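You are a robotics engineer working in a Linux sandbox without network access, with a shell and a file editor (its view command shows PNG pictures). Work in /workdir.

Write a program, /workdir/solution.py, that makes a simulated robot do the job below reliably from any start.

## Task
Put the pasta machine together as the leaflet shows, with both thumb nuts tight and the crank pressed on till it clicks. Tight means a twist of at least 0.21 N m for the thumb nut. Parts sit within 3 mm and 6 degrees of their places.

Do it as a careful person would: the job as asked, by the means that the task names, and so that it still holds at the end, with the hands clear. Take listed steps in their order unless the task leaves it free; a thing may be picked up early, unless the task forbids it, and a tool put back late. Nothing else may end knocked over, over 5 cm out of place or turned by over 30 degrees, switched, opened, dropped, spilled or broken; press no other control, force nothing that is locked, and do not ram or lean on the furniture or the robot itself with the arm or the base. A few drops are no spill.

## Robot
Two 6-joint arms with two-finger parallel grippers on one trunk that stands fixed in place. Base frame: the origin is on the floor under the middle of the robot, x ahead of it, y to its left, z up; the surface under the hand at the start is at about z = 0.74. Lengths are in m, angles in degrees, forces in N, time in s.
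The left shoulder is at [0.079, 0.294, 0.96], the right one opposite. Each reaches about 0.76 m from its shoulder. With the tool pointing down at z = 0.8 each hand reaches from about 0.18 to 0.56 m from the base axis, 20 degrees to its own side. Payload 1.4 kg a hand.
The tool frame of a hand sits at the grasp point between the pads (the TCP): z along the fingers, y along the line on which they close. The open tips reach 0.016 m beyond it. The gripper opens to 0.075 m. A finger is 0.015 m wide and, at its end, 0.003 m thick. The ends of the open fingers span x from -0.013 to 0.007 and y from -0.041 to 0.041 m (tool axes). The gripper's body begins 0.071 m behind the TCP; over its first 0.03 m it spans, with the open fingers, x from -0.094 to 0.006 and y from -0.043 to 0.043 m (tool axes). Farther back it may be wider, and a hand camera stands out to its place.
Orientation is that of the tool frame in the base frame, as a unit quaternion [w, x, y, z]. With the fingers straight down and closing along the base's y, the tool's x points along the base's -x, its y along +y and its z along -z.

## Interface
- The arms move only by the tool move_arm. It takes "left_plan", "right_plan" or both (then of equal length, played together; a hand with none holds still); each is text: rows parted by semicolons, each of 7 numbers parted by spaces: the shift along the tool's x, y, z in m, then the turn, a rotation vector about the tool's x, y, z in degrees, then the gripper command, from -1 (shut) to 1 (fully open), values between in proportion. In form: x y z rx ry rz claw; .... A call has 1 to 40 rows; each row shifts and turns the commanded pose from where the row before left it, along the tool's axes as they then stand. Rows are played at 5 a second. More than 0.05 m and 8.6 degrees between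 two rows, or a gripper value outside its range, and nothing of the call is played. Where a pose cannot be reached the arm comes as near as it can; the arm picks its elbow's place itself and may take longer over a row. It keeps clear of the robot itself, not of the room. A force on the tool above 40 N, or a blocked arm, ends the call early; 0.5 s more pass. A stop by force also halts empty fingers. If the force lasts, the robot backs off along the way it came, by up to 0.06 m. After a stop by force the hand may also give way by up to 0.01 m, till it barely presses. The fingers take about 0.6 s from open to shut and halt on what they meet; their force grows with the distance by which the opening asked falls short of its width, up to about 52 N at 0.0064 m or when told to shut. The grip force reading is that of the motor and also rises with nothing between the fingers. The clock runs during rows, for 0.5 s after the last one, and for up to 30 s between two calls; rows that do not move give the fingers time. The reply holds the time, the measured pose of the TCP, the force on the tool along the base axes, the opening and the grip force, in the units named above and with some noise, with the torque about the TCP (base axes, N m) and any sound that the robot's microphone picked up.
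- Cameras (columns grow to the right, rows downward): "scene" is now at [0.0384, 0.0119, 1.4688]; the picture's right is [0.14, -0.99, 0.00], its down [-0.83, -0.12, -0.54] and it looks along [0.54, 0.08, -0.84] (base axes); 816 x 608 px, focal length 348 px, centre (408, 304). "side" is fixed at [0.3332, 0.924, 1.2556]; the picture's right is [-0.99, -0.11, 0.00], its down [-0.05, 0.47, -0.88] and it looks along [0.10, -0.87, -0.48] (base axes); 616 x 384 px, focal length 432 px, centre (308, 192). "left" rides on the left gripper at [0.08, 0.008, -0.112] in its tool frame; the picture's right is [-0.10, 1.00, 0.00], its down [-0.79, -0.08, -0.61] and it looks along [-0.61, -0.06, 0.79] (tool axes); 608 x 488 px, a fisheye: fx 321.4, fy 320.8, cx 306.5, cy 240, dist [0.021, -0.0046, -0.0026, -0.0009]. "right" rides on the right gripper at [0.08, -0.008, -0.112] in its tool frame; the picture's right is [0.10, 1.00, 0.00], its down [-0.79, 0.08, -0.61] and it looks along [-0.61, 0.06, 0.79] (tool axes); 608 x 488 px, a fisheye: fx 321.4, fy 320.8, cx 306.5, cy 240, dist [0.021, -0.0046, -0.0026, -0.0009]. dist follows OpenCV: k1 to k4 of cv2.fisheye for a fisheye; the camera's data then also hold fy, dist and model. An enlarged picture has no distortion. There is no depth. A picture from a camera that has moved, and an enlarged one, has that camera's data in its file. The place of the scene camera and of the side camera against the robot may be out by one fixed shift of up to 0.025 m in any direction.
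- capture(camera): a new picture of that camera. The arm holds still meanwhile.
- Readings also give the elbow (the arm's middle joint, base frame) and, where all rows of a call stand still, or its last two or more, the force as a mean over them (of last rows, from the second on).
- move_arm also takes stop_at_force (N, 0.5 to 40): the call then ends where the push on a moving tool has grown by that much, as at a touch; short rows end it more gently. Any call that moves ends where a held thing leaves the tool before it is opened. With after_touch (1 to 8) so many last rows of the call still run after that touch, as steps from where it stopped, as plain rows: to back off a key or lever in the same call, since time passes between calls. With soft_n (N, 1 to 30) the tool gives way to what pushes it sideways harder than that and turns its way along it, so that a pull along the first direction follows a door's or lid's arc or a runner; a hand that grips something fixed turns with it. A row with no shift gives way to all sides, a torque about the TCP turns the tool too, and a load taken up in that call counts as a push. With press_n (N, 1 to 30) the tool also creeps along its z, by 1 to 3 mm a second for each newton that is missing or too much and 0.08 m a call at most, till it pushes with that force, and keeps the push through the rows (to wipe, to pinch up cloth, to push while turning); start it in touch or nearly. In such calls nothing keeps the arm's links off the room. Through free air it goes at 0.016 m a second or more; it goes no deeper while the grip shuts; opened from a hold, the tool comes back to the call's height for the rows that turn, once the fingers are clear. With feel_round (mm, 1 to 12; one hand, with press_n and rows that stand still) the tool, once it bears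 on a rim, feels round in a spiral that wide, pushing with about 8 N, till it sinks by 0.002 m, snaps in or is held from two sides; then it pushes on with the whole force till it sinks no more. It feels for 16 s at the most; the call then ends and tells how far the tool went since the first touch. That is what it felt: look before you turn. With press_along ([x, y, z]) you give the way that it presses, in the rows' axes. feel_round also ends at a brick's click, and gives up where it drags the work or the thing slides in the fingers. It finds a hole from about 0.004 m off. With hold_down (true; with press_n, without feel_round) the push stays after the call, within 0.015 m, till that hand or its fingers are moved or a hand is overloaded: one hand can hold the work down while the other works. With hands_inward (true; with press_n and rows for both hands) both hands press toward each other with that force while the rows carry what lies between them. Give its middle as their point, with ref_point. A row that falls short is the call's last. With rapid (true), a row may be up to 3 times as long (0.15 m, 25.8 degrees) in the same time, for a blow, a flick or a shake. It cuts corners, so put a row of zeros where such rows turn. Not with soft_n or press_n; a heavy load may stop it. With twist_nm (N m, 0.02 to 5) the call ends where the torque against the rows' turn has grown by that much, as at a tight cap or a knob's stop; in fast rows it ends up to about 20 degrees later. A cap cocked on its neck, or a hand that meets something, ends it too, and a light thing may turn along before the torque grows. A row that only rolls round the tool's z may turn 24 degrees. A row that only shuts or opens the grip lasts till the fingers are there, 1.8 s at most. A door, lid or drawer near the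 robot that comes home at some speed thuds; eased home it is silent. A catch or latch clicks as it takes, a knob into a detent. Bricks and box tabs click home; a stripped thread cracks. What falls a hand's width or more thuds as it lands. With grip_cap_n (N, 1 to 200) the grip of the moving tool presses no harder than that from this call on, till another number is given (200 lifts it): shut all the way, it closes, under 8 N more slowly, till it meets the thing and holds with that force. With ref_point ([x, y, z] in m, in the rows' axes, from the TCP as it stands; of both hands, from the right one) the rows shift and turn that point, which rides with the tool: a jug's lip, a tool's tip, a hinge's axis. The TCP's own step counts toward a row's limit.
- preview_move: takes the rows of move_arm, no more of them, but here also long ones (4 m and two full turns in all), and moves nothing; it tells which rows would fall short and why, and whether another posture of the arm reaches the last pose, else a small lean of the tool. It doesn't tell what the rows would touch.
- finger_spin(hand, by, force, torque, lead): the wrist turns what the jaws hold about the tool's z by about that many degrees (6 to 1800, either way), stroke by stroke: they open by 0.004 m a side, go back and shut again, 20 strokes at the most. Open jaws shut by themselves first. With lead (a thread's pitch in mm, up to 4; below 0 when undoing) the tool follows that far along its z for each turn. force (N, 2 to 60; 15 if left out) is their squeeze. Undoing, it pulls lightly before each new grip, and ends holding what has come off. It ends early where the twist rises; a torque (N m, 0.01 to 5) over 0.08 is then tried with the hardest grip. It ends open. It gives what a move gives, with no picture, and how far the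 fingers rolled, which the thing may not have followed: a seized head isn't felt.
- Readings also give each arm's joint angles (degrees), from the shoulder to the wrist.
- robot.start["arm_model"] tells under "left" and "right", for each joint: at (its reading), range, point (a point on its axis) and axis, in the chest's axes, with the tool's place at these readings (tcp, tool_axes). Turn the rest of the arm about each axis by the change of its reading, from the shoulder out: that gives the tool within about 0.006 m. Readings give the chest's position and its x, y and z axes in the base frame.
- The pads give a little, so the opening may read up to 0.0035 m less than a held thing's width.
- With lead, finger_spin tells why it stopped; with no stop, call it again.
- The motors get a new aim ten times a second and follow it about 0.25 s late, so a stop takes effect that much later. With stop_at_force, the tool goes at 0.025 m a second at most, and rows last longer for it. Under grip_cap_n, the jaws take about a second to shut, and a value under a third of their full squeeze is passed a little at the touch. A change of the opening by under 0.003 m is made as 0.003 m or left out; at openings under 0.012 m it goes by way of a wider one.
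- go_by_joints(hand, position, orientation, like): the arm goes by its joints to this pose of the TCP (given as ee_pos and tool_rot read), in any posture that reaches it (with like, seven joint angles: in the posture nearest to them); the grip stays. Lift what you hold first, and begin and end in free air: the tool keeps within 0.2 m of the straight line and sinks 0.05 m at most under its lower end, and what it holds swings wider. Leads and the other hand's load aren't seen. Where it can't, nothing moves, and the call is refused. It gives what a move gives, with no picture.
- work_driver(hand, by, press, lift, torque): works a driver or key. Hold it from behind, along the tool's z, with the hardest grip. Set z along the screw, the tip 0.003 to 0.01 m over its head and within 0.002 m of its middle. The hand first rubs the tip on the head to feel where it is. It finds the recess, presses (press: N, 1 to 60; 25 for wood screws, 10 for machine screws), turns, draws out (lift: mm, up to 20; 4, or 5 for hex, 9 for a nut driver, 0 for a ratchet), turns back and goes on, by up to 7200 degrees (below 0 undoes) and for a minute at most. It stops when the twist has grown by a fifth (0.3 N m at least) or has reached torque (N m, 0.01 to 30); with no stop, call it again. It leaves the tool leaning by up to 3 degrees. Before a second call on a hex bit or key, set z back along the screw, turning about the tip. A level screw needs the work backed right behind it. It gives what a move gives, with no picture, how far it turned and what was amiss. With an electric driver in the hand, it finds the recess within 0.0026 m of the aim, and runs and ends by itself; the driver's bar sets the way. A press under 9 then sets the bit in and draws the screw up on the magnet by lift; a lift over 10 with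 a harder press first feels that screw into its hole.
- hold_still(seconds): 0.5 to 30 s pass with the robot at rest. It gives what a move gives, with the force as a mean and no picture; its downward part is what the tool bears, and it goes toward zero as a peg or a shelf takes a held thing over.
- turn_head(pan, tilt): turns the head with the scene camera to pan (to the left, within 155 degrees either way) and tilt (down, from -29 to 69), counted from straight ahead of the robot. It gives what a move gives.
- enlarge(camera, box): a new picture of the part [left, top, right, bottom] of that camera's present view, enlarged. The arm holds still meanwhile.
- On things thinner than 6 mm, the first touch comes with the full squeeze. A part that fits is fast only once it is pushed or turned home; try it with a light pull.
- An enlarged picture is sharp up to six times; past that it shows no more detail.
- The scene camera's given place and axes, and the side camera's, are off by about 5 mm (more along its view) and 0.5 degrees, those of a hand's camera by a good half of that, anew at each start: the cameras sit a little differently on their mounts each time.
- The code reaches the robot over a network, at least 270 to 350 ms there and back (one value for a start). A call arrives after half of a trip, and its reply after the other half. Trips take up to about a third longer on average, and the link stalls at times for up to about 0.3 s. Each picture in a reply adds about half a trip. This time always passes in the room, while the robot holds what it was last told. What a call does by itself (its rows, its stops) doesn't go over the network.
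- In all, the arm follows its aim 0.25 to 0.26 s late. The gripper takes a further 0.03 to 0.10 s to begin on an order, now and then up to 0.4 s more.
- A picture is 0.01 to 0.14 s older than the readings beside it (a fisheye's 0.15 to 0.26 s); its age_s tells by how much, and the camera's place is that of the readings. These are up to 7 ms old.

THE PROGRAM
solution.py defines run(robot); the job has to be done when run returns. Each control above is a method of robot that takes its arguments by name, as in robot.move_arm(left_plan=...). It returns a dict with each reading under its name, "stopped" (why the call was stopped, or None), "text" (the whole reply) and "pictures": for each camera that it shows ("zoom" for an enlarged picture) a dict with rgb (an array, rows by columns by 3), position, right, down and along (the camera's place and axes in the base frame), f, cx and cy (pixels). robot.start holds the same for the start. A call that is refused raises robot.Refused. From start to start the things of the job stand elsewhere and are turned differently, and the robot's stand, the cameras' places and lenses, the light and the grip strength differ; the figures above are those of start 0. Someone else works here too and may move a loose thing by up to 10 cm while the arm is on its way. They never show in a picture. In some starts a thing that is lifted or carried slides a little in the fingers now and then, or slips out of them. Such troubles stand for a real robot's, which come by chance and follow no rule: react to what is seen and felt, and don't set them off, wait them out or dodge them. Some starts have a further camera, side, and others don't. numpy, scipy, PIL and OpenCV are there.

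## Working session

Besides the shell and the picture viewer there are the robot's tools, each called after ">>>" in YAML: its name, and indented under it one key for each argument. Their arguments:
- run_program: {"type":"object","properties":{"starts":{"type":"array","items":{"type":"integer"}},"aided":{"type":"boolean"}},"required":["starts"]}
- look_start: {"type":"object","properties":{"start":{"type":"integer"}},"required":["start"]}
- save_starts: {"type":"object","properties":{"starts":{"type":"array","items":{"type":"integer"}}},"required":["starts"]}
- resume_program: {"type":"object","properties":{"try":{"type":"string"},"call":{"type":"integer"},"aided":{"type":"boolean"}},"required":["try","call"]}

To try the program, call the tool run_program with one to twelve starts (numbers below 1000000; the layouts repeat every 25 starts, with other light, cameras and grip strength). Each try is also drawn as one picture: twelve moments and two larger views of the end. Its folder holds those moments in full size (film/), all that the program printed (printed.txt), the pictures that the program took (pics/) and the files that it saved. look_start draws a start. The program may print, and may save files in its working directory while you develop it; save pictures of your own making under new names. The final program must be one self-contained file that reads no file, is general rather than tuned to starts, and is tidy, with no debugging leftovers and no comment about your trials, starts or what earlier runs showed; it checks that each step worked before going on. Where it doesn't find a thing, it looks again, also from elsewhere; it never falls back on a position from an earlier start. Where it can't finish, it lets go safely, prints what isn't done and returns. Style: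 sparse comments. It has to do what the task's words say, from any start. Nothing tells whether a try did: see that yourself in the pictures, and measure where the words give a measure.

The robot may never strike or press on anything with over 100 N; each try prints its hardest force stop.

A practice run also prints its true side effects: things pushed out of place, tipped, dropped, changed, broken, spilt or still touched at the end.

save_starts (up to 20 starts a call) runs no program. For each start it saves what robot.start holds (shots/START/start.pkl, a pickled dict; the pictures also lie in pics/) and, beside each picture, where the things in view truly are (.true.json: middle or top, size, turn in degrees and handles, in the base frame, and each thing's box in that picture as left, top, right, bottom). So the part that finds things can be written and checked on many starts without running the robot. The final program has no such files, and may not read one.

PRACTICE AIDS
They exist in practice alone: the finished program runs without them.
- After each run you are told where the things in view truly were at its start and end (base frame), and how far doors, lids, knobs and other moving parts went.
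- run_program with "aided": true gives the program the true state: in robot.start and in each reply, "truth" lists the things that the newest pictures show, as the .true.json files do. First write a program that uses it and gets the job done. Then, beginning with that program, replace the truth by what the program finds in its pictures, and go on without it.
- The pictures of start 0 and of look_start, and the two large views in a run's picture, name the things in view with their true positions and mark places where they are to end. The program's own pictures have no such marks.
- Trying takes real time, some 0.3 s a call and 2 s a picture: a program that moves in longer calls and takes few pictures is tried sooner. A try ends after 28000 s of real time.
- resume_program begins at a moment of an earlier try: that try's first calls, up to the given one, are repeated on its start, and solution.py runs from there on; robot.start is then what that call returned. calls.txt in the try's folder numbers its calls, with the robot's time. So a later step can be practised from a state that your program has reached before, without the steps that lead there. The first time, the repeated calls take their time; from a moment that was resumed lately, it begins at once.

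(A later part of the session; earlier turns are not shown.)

View /workdir/tmp/m.png

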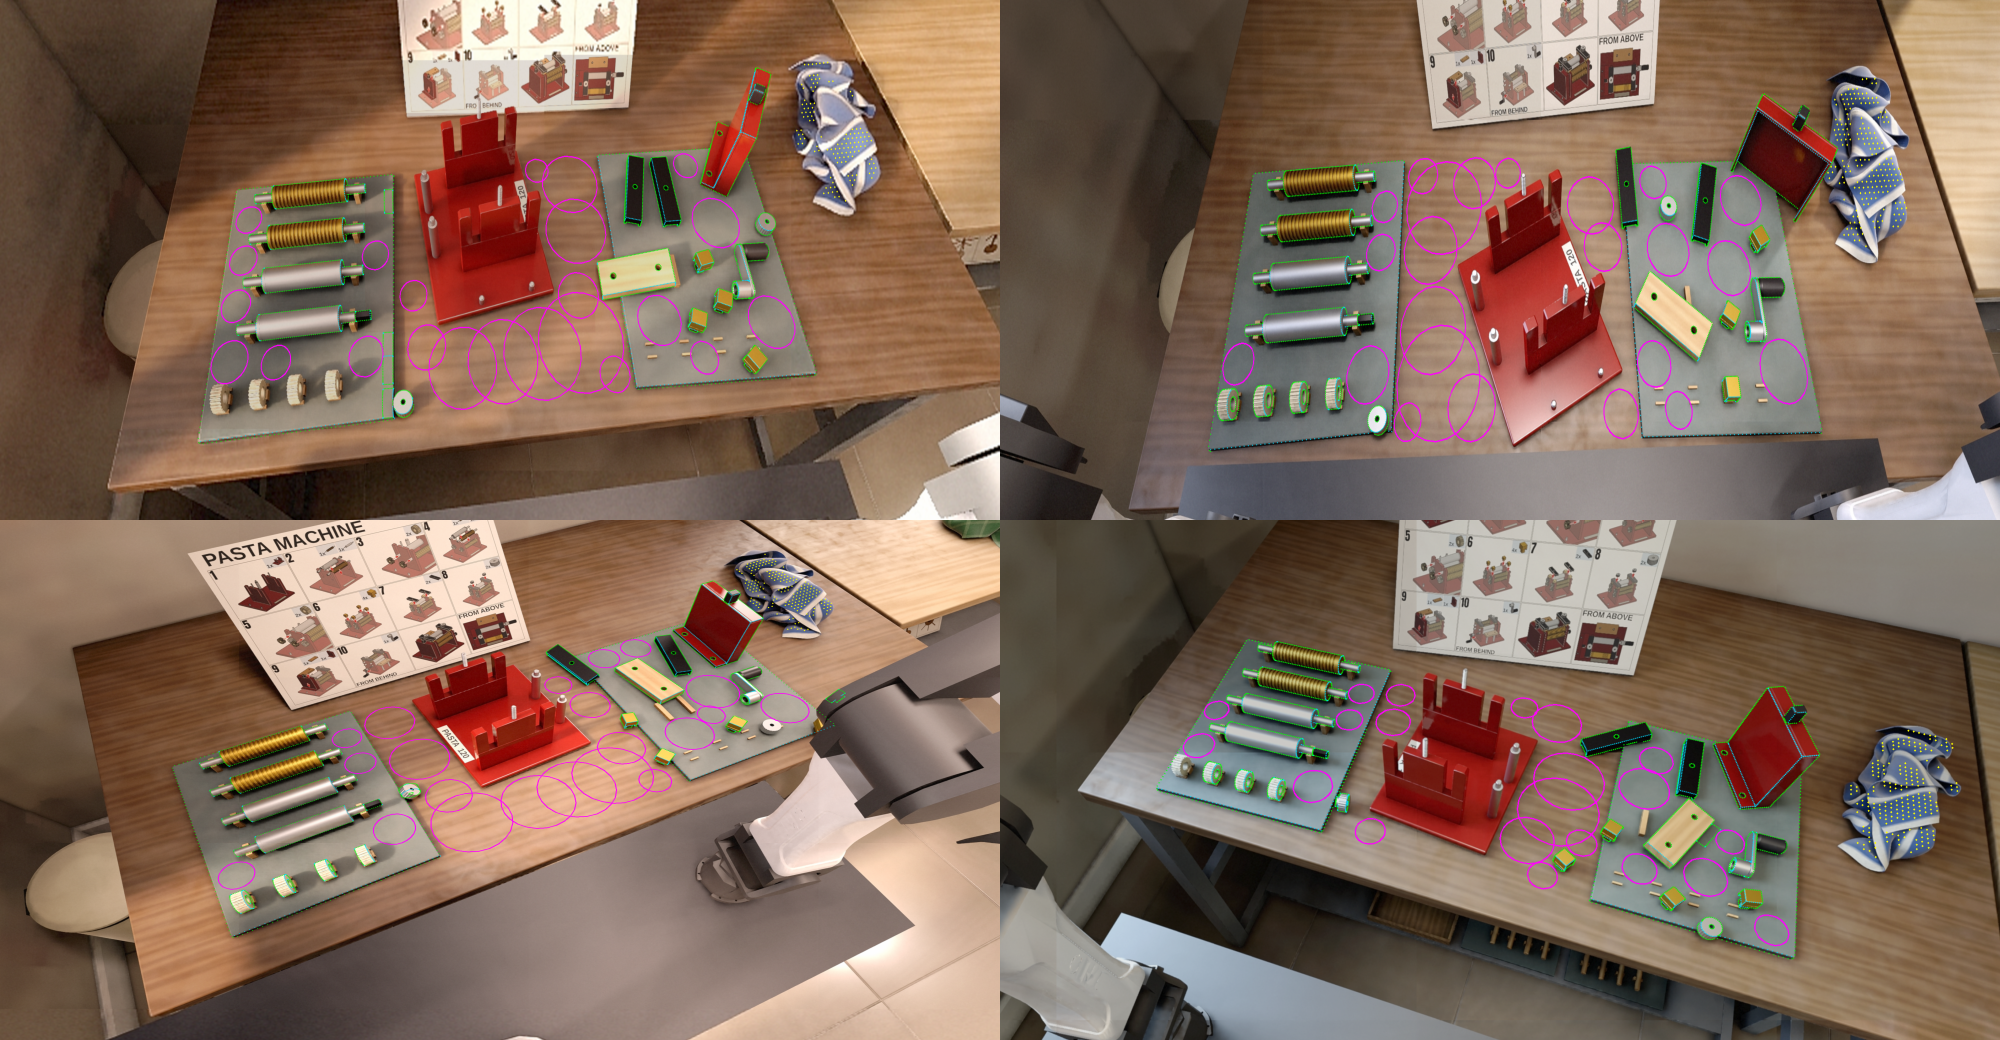

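```bash
cd /workdir; wc -l src/*.py dev/*.py
```

```text
    98 src/00_math.py
   183 src/10_shape.py
   106 src/15_parts.py
   258 src/20_vision.py
   133 src/25_search.py
    63 src/30_kin.py
    63 src/35_hand.py
   174 src/40_arm.py
   184 src/50_scene.py
    36 dev/armerr.py
    21 dev/backlash.py
    87 dev/base0.py
    15 dev/bench.py
     5 dev/build.py
     9 dev/cams.py
    27 dev/colours.py
    39 dev/exp0.py
    12 dev/fit3.py
    10 dev/fit4.py
    21 dev/fit_finger.py
    22 dev/fit_frame.py
    24 dev/fit_frame2.py
    28 dev/fitparts.py
    48 dev/lib.py
    15 dev/maps.py
    41 dev/models.py
    11 dev/mont.py
    87 dev/old_vision.py
    18 dev/plot.py
    17 dev/rect.py
    28 dev/shapefit.py
    12 dev/t_bench.py
    35 dev/t_parts.py
    19 dev/t_scene.py
  1949 total
```

```bash
cd /workdir; cat src/00_math.py src/10_shape.py src/15_parts.py
```

```text
"""Assembles the pasta machine: rollers, gears, blocks, keepers, nuts, feed table, guard, crank."""
import copy
import itertools
from collections import namedtuple

import cv2
import numpy as np
from scipy.optimize import least_squares
from scipy.sparse import coo_matrix, csgraph
from scipy.spatial.transform import Rotation

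MM = 0.001
X, Y, Z = np.eye(3)
TABLE_Z = 0.74
MAT_Z = 0.749


# ---------------------------------------------------------------- rigid motions

def unit(v):
    v = np.asarray(v, float)
    return v / (np.linalg.norm(v, axis=-1, keepdims=True) + 1e-12)


def norm(v):
    return float(np.linalg.norm(v))


def expm(w):
    return cv2.Rodrigues(np.asarray(w, float))[0]


def logm(R):
    return Rotation.from_matrix(R[:3, :3]).as_rotvec()


def pose(R=np.eye(3), p=(0, 0, 0)):
    M = np.eye(4)
    M[:3, :3], M[:3, 3] = R[:3, :3], p
    return M


def shift(*p):
    return pose(p=p if len(p) == 3 else p[0])


def turn(axis, degrees, about=np.zeros(3)):
    R = expm(unit(axis) * np.radians(degrees))
    return pose(R, about - R @ about)


def inv(M):
    return pose(M[:3, :3].T, -M[:3, :3].T @ M[:3, 3])


def apply(M, points):
    return np.asarray(points) @ M[:3, :3].T + M[:3, 3]


def twist(v):
    return pose(expm(v[3:6]), v[:3])


def untwist(M):
    return np.r_[M[:3, 3], logm(M)]


def angle(a, b):
    return float(np.degrees(np.arccos(np.clip(unit(a) @ unit(b), -1, 1))))


def gap(A, B):
    """Distance and angle between two poses."""
    return norm(A[:3, 3] - B[:3, 3]), np.degrees(norm(logm(A[:3, :3].T @ B[:3, :3])))


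def swing(a, b):
    """The least rotation that takes direction a to direction b."""
    axis = np.cross(a, b)
    if norm(axis) < 1e-9:
        axis = np.cross(a, [0.3, 0.5, 0.8])
    return turn(axis, angle(a, b))


def blend(A, B, t):
    return pose(A[:3, :3] @ expm(t * logm(A[:3, :3].T @ B[:3, :3])), A[:3, 3] + t * (B[:3, 3] - A[:3, 3]))


def heading(v):
    return float(np.degrees(np.arctan2(v[1], v[0])))


def wrap(degrees):
    return (degrees + 180) % 360 - 180


def ramp(v, low, high):
    return np.clip((v - low) / (high - low), 0, 1)
# ---------------------------------------------------------------- solids

RED, BRASS, BLACK, STEEL, WOOD, CREAM, WHITE, HOLE, MAT, HAND, OTHER = range(11)


class Box:
    def __init__(self, xs, ys, zs, material, fillet=0.8):
        self.lo, self.hi = np.sort(np.array([xs, ys, zs], float) * MM, axis=1).T
        self.material, self.fillet = material, fillet * MM

    def cast(self, eye, rays):
        a, b = (self.lo - eye) / rays, (self.hi - eye) / rays
        near = np.minimum(a, b)
        t = near.max(1)
        return np.where((t < np.maximum(a, b).min(1)) & (t > 0), t, np.inf), np.eye(3)[near.argmax(1)]

    def distance(self, points):
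        d = np.maximum(self.lo - points, points - self.hi)
        return np.linalg.norm(np.maximum(d, 0), axis=1) + np.minimum(d.max(1), 0)

    def edges(self, eye, spacing):
        lo, hi, r = self.lo, self.hi, self.fillet
        for k, (si, sj) in itertools.product(range(3), itertools.product((-1, 1), repeat=2)):
            i, j = (k + 1) % 3, (k + 2) % 3
            p = np.zeros(3)
            p[i], p[j] = (hi if si > 0 else lo)[i], (hi if sj > 0 else lo)[j]
            u, v = si * (eye[i] - p[i]), sj * (eye[j] - p[j])
            length = hi[k] - lo[k] - 2 * r
            if (u < 0 and v < 0) or length < spacing / 2:
                continue
            out = (0.707, 0.707) if u > 0 and v > 0 else np.abs([v, u]) / np.hypot(u, v)
            p[i] += si * r * (out[0] - 1)
            p[j] += sj * r * (out[1] - 1)
            n = int(np.ceil(length / spacing))
            points = np.tile(p, (n, 1))
            points[:, k] = lo[k] + r + length * (np.arange(n) + 0.5) / n
            yield points, np.tile(np.eye(3)[k], (n, 1))

    def skin(self, spacing):
        axes = [np.linspace(a, b, int((b - a) / spacing) + 2) for a, b in zip(self.lo, self.hi)]
        points = np.stack(np.meshgrid(*axes), -1).reshape(-1, 3)
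        return points[self.distance(points) > -1e-7]


class Rod:
    """A cylinder or cone along axis k; centre gives the two other coordinates in cyclic order."""

    def __init__(self, k, centre, span, radius, material, rims=(True, True)):
        self.k, self.i, self.j = k, (k + 1) % 3, (k + 2) % 3
        self.centre, self.span = np.array(centre, float) * MM, np.array(span, float) * MM
        self.radii = np.broadcast_to(radius, 2) * MM
        self.slope = (self.radii[1] - self.radii[0]) / (self.span[1] - self.span[0])
        self.material, self.rims = material, rims
        self.order = [self.i, self.j, k]
        self.back = np.argsort(self.order)
        r = self.radii.max()
        self.lo = np.r_[self.centre - r, self.span[0]][self.back]
        self.hi = np.r_[self.centre + r, self.span[1]][self.back]

    def local(self, points):
        return points[..., self.order] - np.r_[self.centre, 0]

    def at(self, phi, s):
        r = self.radii[0] + self.slope * (s - self.span[0])
        phi, s, r = np.broadcast_arrays(phi, s, r)
        points = np.stack([self.centre[0] + r * np.cos(phi), self.centre[1] + r * np.sin(phi), s], -1)
        return points[..., self.back]

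    def cast(self, eye, rays):
        o, d, m = self.local(eye), rays[:, self.order], self.slope
        r = self.radii[0] + m * (o[2] - self.span[0])
        a = d[:, 0] ** 2 + d[:, 1] ** 2 - (m * d[:, 2]) ** 2
        b = d[:, 0] * o[0] + d[:, 1] * o[1] - r * m * d[:, 2]
        root = b * b - a * (o[0] ** 2 + o[1] ** 2 - r * r)
        t = (-b - np.sqrt(np.maximum(root, 0))) / a
        p = o + t[:, None] * d
        t = np.where((root > 0) & (t > 0) & (p[:, 2] > self.span[0]) & (p[:, 2] < self.span[1]), t, np.inf)
        normal = unit(np.c_[unit(p[:, :2]), np.full(len(t), -m)])
        if not self.span[0] < o[2] < self.span[1]:
            end = int(o[2] > self.span[0])
            cap = (self.span[end] - o[2]) / d[:, 2]
            p = o + cap[:, None] * d
            on = (cap > 0) & (np.hypot(p[:, 0], p[:, 1]) < self.radii[end])
            t[on], normal[on] = cap[on], Z
        return t, normal[:, self.back]

    def distance(self, points):
        p = self.local(points)
        u = np.hypot(p[:, 0], p[:, 1]) - np.interp(p[:, 2], self.span, self.radii)
        v = np.maximum(self.span[0] - p[:, 2], p[:, 2] - self.span[1])
        return np.hypot(np.maximum(u, 0), np.maximum(v, 0)) + np.minimum(np.maximum(u, v), 0)

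    def edges(self, eye, spacing):
        for s, r, drawn in zip(self.span, self.radii, self.rims):
            if drawn:
                phi = np.linspace(0, 2 * np.pi, max(10, int(7 * r / spacing)), endpoint=False)
                yield self.at(phi, s), np.c_[-np.sin(phi), np.cos(phi), 0 * phi][:, self.back]
        o = self.local(eye)
        ratio = (self.radii[0] + self.slope * (o[2] - self.span[0])) / max(np.hypot(o[0], o[1]), 1e-9)
        n = int(round((self.span[1] - self.span[0]) / spacing))
        if abs(ratio) < 1 and n and self.material != HOLE:
            for side in (-1, 1):
                phi = np.arctan2(o[1], o[0]) + side * np.arccos(ratio)
                a, b = self.at(phi, self.span)
                yield a + np.outer((np.arange(n) + 0.5) / n, b - a), np.tile(unit(b - a), (n, 1))

    def skin(self, spacing):
        phi = np.linspace(0, 2 * np.pi, max(8, 4 * int(1.6 * self.radii.max() / spacing + 1)), endpoint=False)
        s = np.linspace(*self.span, int((self.span[1] - self.span[0]) / spacing) + 2)
        return self.at(phi[:, None], s[None]).reshape(-1, 3)


class Taper:
    """The solid between two rectangles, each given as (xs, ys, z)."""

    def __init__(self, first, second, material):
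        self.vertices = np.array([[(xs[i], ys[j], z) for i, j in ((0, 0), (1, 0), (1, 1), (0, 1))]
                                  for xs, ys, z in (first, second)], float) * MM
        a, b = self.vertices
        self.lines = [(ring[i - 1], ring[i]) for ring in (a, b) for i in range(4)] + list(zip(a, b))
        faces = [(a[0], a[1], a[2]), (b[0], b[1], b[2])] + [(a[i - 1], a[i], b[i]) for i in range(4)]
        normals = unit([np.cross(q - p, r - p) for p, q, r in faces])
        offsets = (normals * [p for p, _, _ in faces]).sum(1)
        sign = np.sign(offsets - normals @ self.vertices.mean((0, 1)))
        self.normals, self.offsets = normals * sign[:, None], offsets * sign
        self.lo, self.hi, self.material = self.vertices.min((0, 1)), self.vertices.max((0, 1)), material

    def cast(self, eye, rays):
        slope = rays @ self.normals.T
        t = (self.offsets - self.normals @ eye) / np.where(slope == 0, 1e-12, slope)
        enter, leave = np.where(slope < 0, t, -np.inf), np.where(slope < 0, np.inf, t).min(1)
        t = enter.max(1)
        return np.where((t < leave) & (t > 0), t, np.inf), self.normals[enter.argmax(1)]

    def distance(self, points):
        return (points @ self.normals.T - self.offsets).max(1)

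    def edges(self, eye, spacing):
        for a, b in self.lines:
            n = int(np.ceil(norm(b - a) / spacing))
            yield a + np.outer((np.arange(n) + 0.5) / n, b - a), np.tile(unit(b - a), (n, 1))

    def skin(self, spacing):
        rings = np.linspace(*self.vertices, int((self.hi[2] - self.lo[2]) / spacing) + 2)
        return np.vstack([np.linspace(ring[i - 1], ring[i], int(norm(ring[i] - ring[i - 1]) / spacing) + 1,
                                      endpoint=False) for ring in rings for i in range(4)])


class Shape:
    def __init__(self, solids, roughness=0.0):
        self.solids, self.roughness = solids, roughness * MM
        self.lo, self.hi = np.min([s.lo for s in solids], 0), np.max([s.hi for s in solids], 0)
        self.bound = Box(*np.c_[self.lo, self.hi] / MM + [-0.5, 0.5], OTHER)
        self.corners = np.array(list(itertools.product(*zip(self.lo, self.hi))))
        self.middle, self.size = (self.lo + self.hi) / 2, norm(self.hi - self.lo)
        self.girth, self.skins = np.sort(self.hi - self.lo)[1], {}

    def cast(self, eye, rays):
        """Depth, normal and material where each ray first meets the shape."""
        depth, normal, material = np.full(len(rays), np.inf), np.zeros_like(rays), np.full(len(rays), OTHER)
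        rays = np.where(np.abs(rays) < 1e-9, 1e-9, rays)
        inside = self.bound.distance(eye[None])[0] < 0
        index = np.flatnonzero(np.isfinite(self.bound.cast(eye, rays)[0]) | inside)
        rays = rays[index]
        for solid in self.solids if len(index) else ():
            t, n = solid.cast(eye, rays)
            nearer = t < depth[index]
            hit = index[nearer]
            depth[hit], normal[hit], material[hit] = t[nearer], n[nearer], solid.material
        return depth, normal, material

    def distance(self, points):
        return np.min([s.distance(points) for s in self.solids if s.material != HOLE], 0)

    def edges(self, eye, spacing):
        points, tangents = zip(*(e for s in self.solids for e in s.edges(eye, spacing)))
        return np.vstack(points), np.vstack(tangents)

    def skin(self, spacing=4 * MM):
        if spacing not in self.skins:
            points = np.vstack([s.skin(spacing) for s in self.solids if s.material != HOLE])
            self.skins[spacing] = points[self.distance(points) > -0.3 * MM]
        return self.skins[spacing]
# ---------------------------------------------------------------- the machine's parts (mm)

SIDES = (-1, 1)
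PLATES, MID_Y, SLOTS = (-51.2, 81.2), -18.5, (-54.5, 17.5)
PLATE_TOP, STUD_TOP, LOW_AXLE, HIGH_AXLE = 132.5, 166, 79.3, 109.7


def frame_shape():
    solids = [Box((-115, 115), (-93.5, 93.5), (0, 12), RED, 2), Box((-30.3, 60.3), (-90.7, -74.5), (12, 12.2), WHITE, 0)]
    for x in PLATES:
        xs = (x - 6, x + 6)
        solids += [Box(xs, MID_Y + np.array([-60, 60]), (11, 73.3), RED, 0.6),
                   Rod(2, (x, MID_Y), (PLATE_TOP, STUD_TOP), 3, STEEL)]
        solids += [Box(xs, MID_Y + np.array(ys), (72.3, PLATE_TOP), RED)
                   for ys in ((-60, -42.4), (-29.6, 29.6), (42.4, 60))]
    for s in SIDES:
        post, dowel = (15 + 35 * s, 78), (-104.6, MID_Y + 40 * s)
        solids += [Rod(2, post, (12, 82), 7, STEEL), Rod(2, post, (82, 92), 3.8, STEEL),
                   Rod(2, dowel, (12, 23.3), 4, STEEL, (True, False)), Rod(2, dowel, (23.3, 24.8), (4, 2.5), STEEL)]
    return Shape(solids)


def roller_shape(material, end=90.6, *extra):
    return Shape([Rod(0, (0, 0), (-59, 59), 15.2, material), Rod(0, (0, 0), (-90.6, end), 6, STEEL), *extra])


def bore(k, centre, span, radius):
    return Rod(k, centre, (span[0] - 0.05, span[1] + 0.05), radius, HOLE)


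SHAPES = {
    "frame": frame_shape(),
    "grooved roller": roller_shape(BRASS),
    "smooth roller": roller_shape(STEEL),
    "drive roller": roller_shape(STEEL, 81.6, Rod(0, (0, 0), (81.6, 103.5), 5.7, BLACK)),
    "gear": Shape([Rod(0, (0, 0), (-7, 7), 15.7, CREAM), bore(0, (0, 0), (-7, 7), 7.4)], 0.4),
    "block": Shape([Box((-9.5, 9.5), (-11, 11), (0, 12), BRASS, 0.5),
                    Box((-5.75, 5.75), (-5.9, 5.9), (-16.5, 0), BRASS, 0.5),
                    *(Box((6.6 * s, 9.6 * s), (-11, 11), (-4.8, 0), BRASS, 0.5) for s in SIDES)]),
    "keeper": Shape([Box((-13.5, 13.5), (-52.8, 52.8), (0, 10), BLACK), bore(2, (0, 0), (0, 10), 3.66),
                     *(Box((10.3 * s, 13.5 * s), (-52.8, 52.8), (-4, 0), BLACK, 0.5) for s in SIDES)]),
    "nut": Shape([Rod(2, (0, 0), (4.8, 16.8), 13.6, STEEL), Rod(2, (0, 0), (0, 4.8), 7.7, STEEL, (True, False)),
                  bore(2, (0, 0), (0, 16.8), 3.1)], 0.25),
    "feed table": Shape([Box((-56.1, 56.1), (-24.1, 24.1), (0, 12), WOOD),
                         *(bore(2, (35 * s, 0), (0, 12), 4.4) for s in SIDES)]),
    "guard": Shape([Box((0, 3.7), (-60.3, 60.3), (0, 118.5), RED), Box((0, 24.2), (-60.3, 60.3), (114.8, 118.5), RED),
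                    Box((-21.7, 0), (-60.3, 60.3), (0, 5.7), RED), Box((0.4, 17.1), (-6.5, 6.5), (118.5, 140), BLACK, 2),
                    *(Box((0, 24.2), (56.6 * s, 60.3 * s), (0, 118.5), RED) for s in SIDES),
                    *(bore(2, (-12.5, 40 * s), (0, 5.7), 4.4) for s in SIDES)]),
    "crank": Shape([Rod(0, (0, 0), (0, 20.3), 10.9, STEEL), bore(0, (0, 0), (0, 2), 7.5),
                    Box((20.3, 25), (-11, 11), (-52, 0), STEEL),
                    *(Rod(0, (0, z), (20.3, 25), 11, STEEL) for z in (0, -52)),
                    Rod(0, (0, -52), (25, 29), (8, 11), BLACK, (False, False)),
                    Rod(0, (0, -52), (29, 63), 11, BLACK, (False, False)),
                    Rod(0, (0, -52), (63, 67), (11, 7), BLACK, (False, True))]),
    "mat": Shape([Box((-170, 170), (-135, 135), (0, 9), MAT, 1)], 1),
    "leaflet": Shape([Box((0, 3), (-210, 210), (0, 300), WHITE)], 2),
    "stand": Shape([Box((-80, 162), (-432, 432), (795, 859), OTHER), Rod(2, (0, 0), (600, 795), 75, OTHER)]),
}


class Kind:
    """A sort of part: its colour, the ways it can lie, and the turns that leave it looking the same."""

    def __init__(self, name, colour, rests, axis=Z, order=1, flips=None):
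        self.name, self.shape, self.colour, self.rests = name, SHAPES[name], colour, rests
        self.axis, self.round = axis, order > 2
        self.girth = np.sort(self.shape.hi - self.shape.lo)[1 if name != "crank" else 0]
        self.lift = 4.8 * MM * ("roller" in name)
        self.turns = [turn(axis, 360 * i / order) for i in range(order)]
        if flips is not None:
            self.turns += [turn(flips, 180) @ S for S in self.turns]
        self.turns = np.array(self.turns)

    def attitudes(self, step):
        """The distinct ways to lie on a table, turned about the vertical by steps."""
        for rest in self.rests:
            up = rest[2, :3]
            alike = sum(angle(S[:3, :3] @ up, up) < 1 for S in self.turns)
            for yaw in np.arange(0, 360 / alike, step):
                yield turn(Z, yaw) @ rest

    def nearest(self, M, like):
        """Of the poses that look the same as M, the one nearest to a given one."""
        options = M @ self.turns
        M = options[np.argmax((options[:, :3, :3] * like[:3, :3]).sum((1, 2)))]
        if self.round:
            M = pose(swing(like[:3, :3] @ self.axis, M[:3, :3] @ self.axis) @ like, M[:3, 3])
        return M


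UPRIGHT = np.eye(4)
KINDS = {kind.name: kind for kind in (
    Kind("frame", RED, [UPRIGHT]),
    Kind("leaflet", WHITE, [turn(Y, 29)]),
    Kind("guard", RED, [UPRIGHT, turn(Y, 90), turn(Y, -100)]),
    Kind("grooved roller", BRASS, [UPRIGHT], X, 24, Z),
    Kind("feed table", WOOD, [UPRIGHT], Z, 2),
    Kind("drive roller", STEEL, [UPRIGHT], X, 24),
    Kind("smooth roller", STEEL, [UPRIGHT], X, 24, Z),
    Kind("keeper", BLACK, [UPRIGHT], Z, 2),
    Kind("crank", STEEL, [turn(X, 90), turn(X, -90)]),
    Kind("block", BRASS, [UPRIGHT, turn(Y, 90), turn(X, 90), turn(X, 180)], Z, 2),
    Kind("gear", CREAM, [UPRIGHT, turn(Y, 90)], X, 24, Z),
    Kind("nut", STEEL, [UPRIGHT, turn(X, 90)], Z, 24),
)}
```

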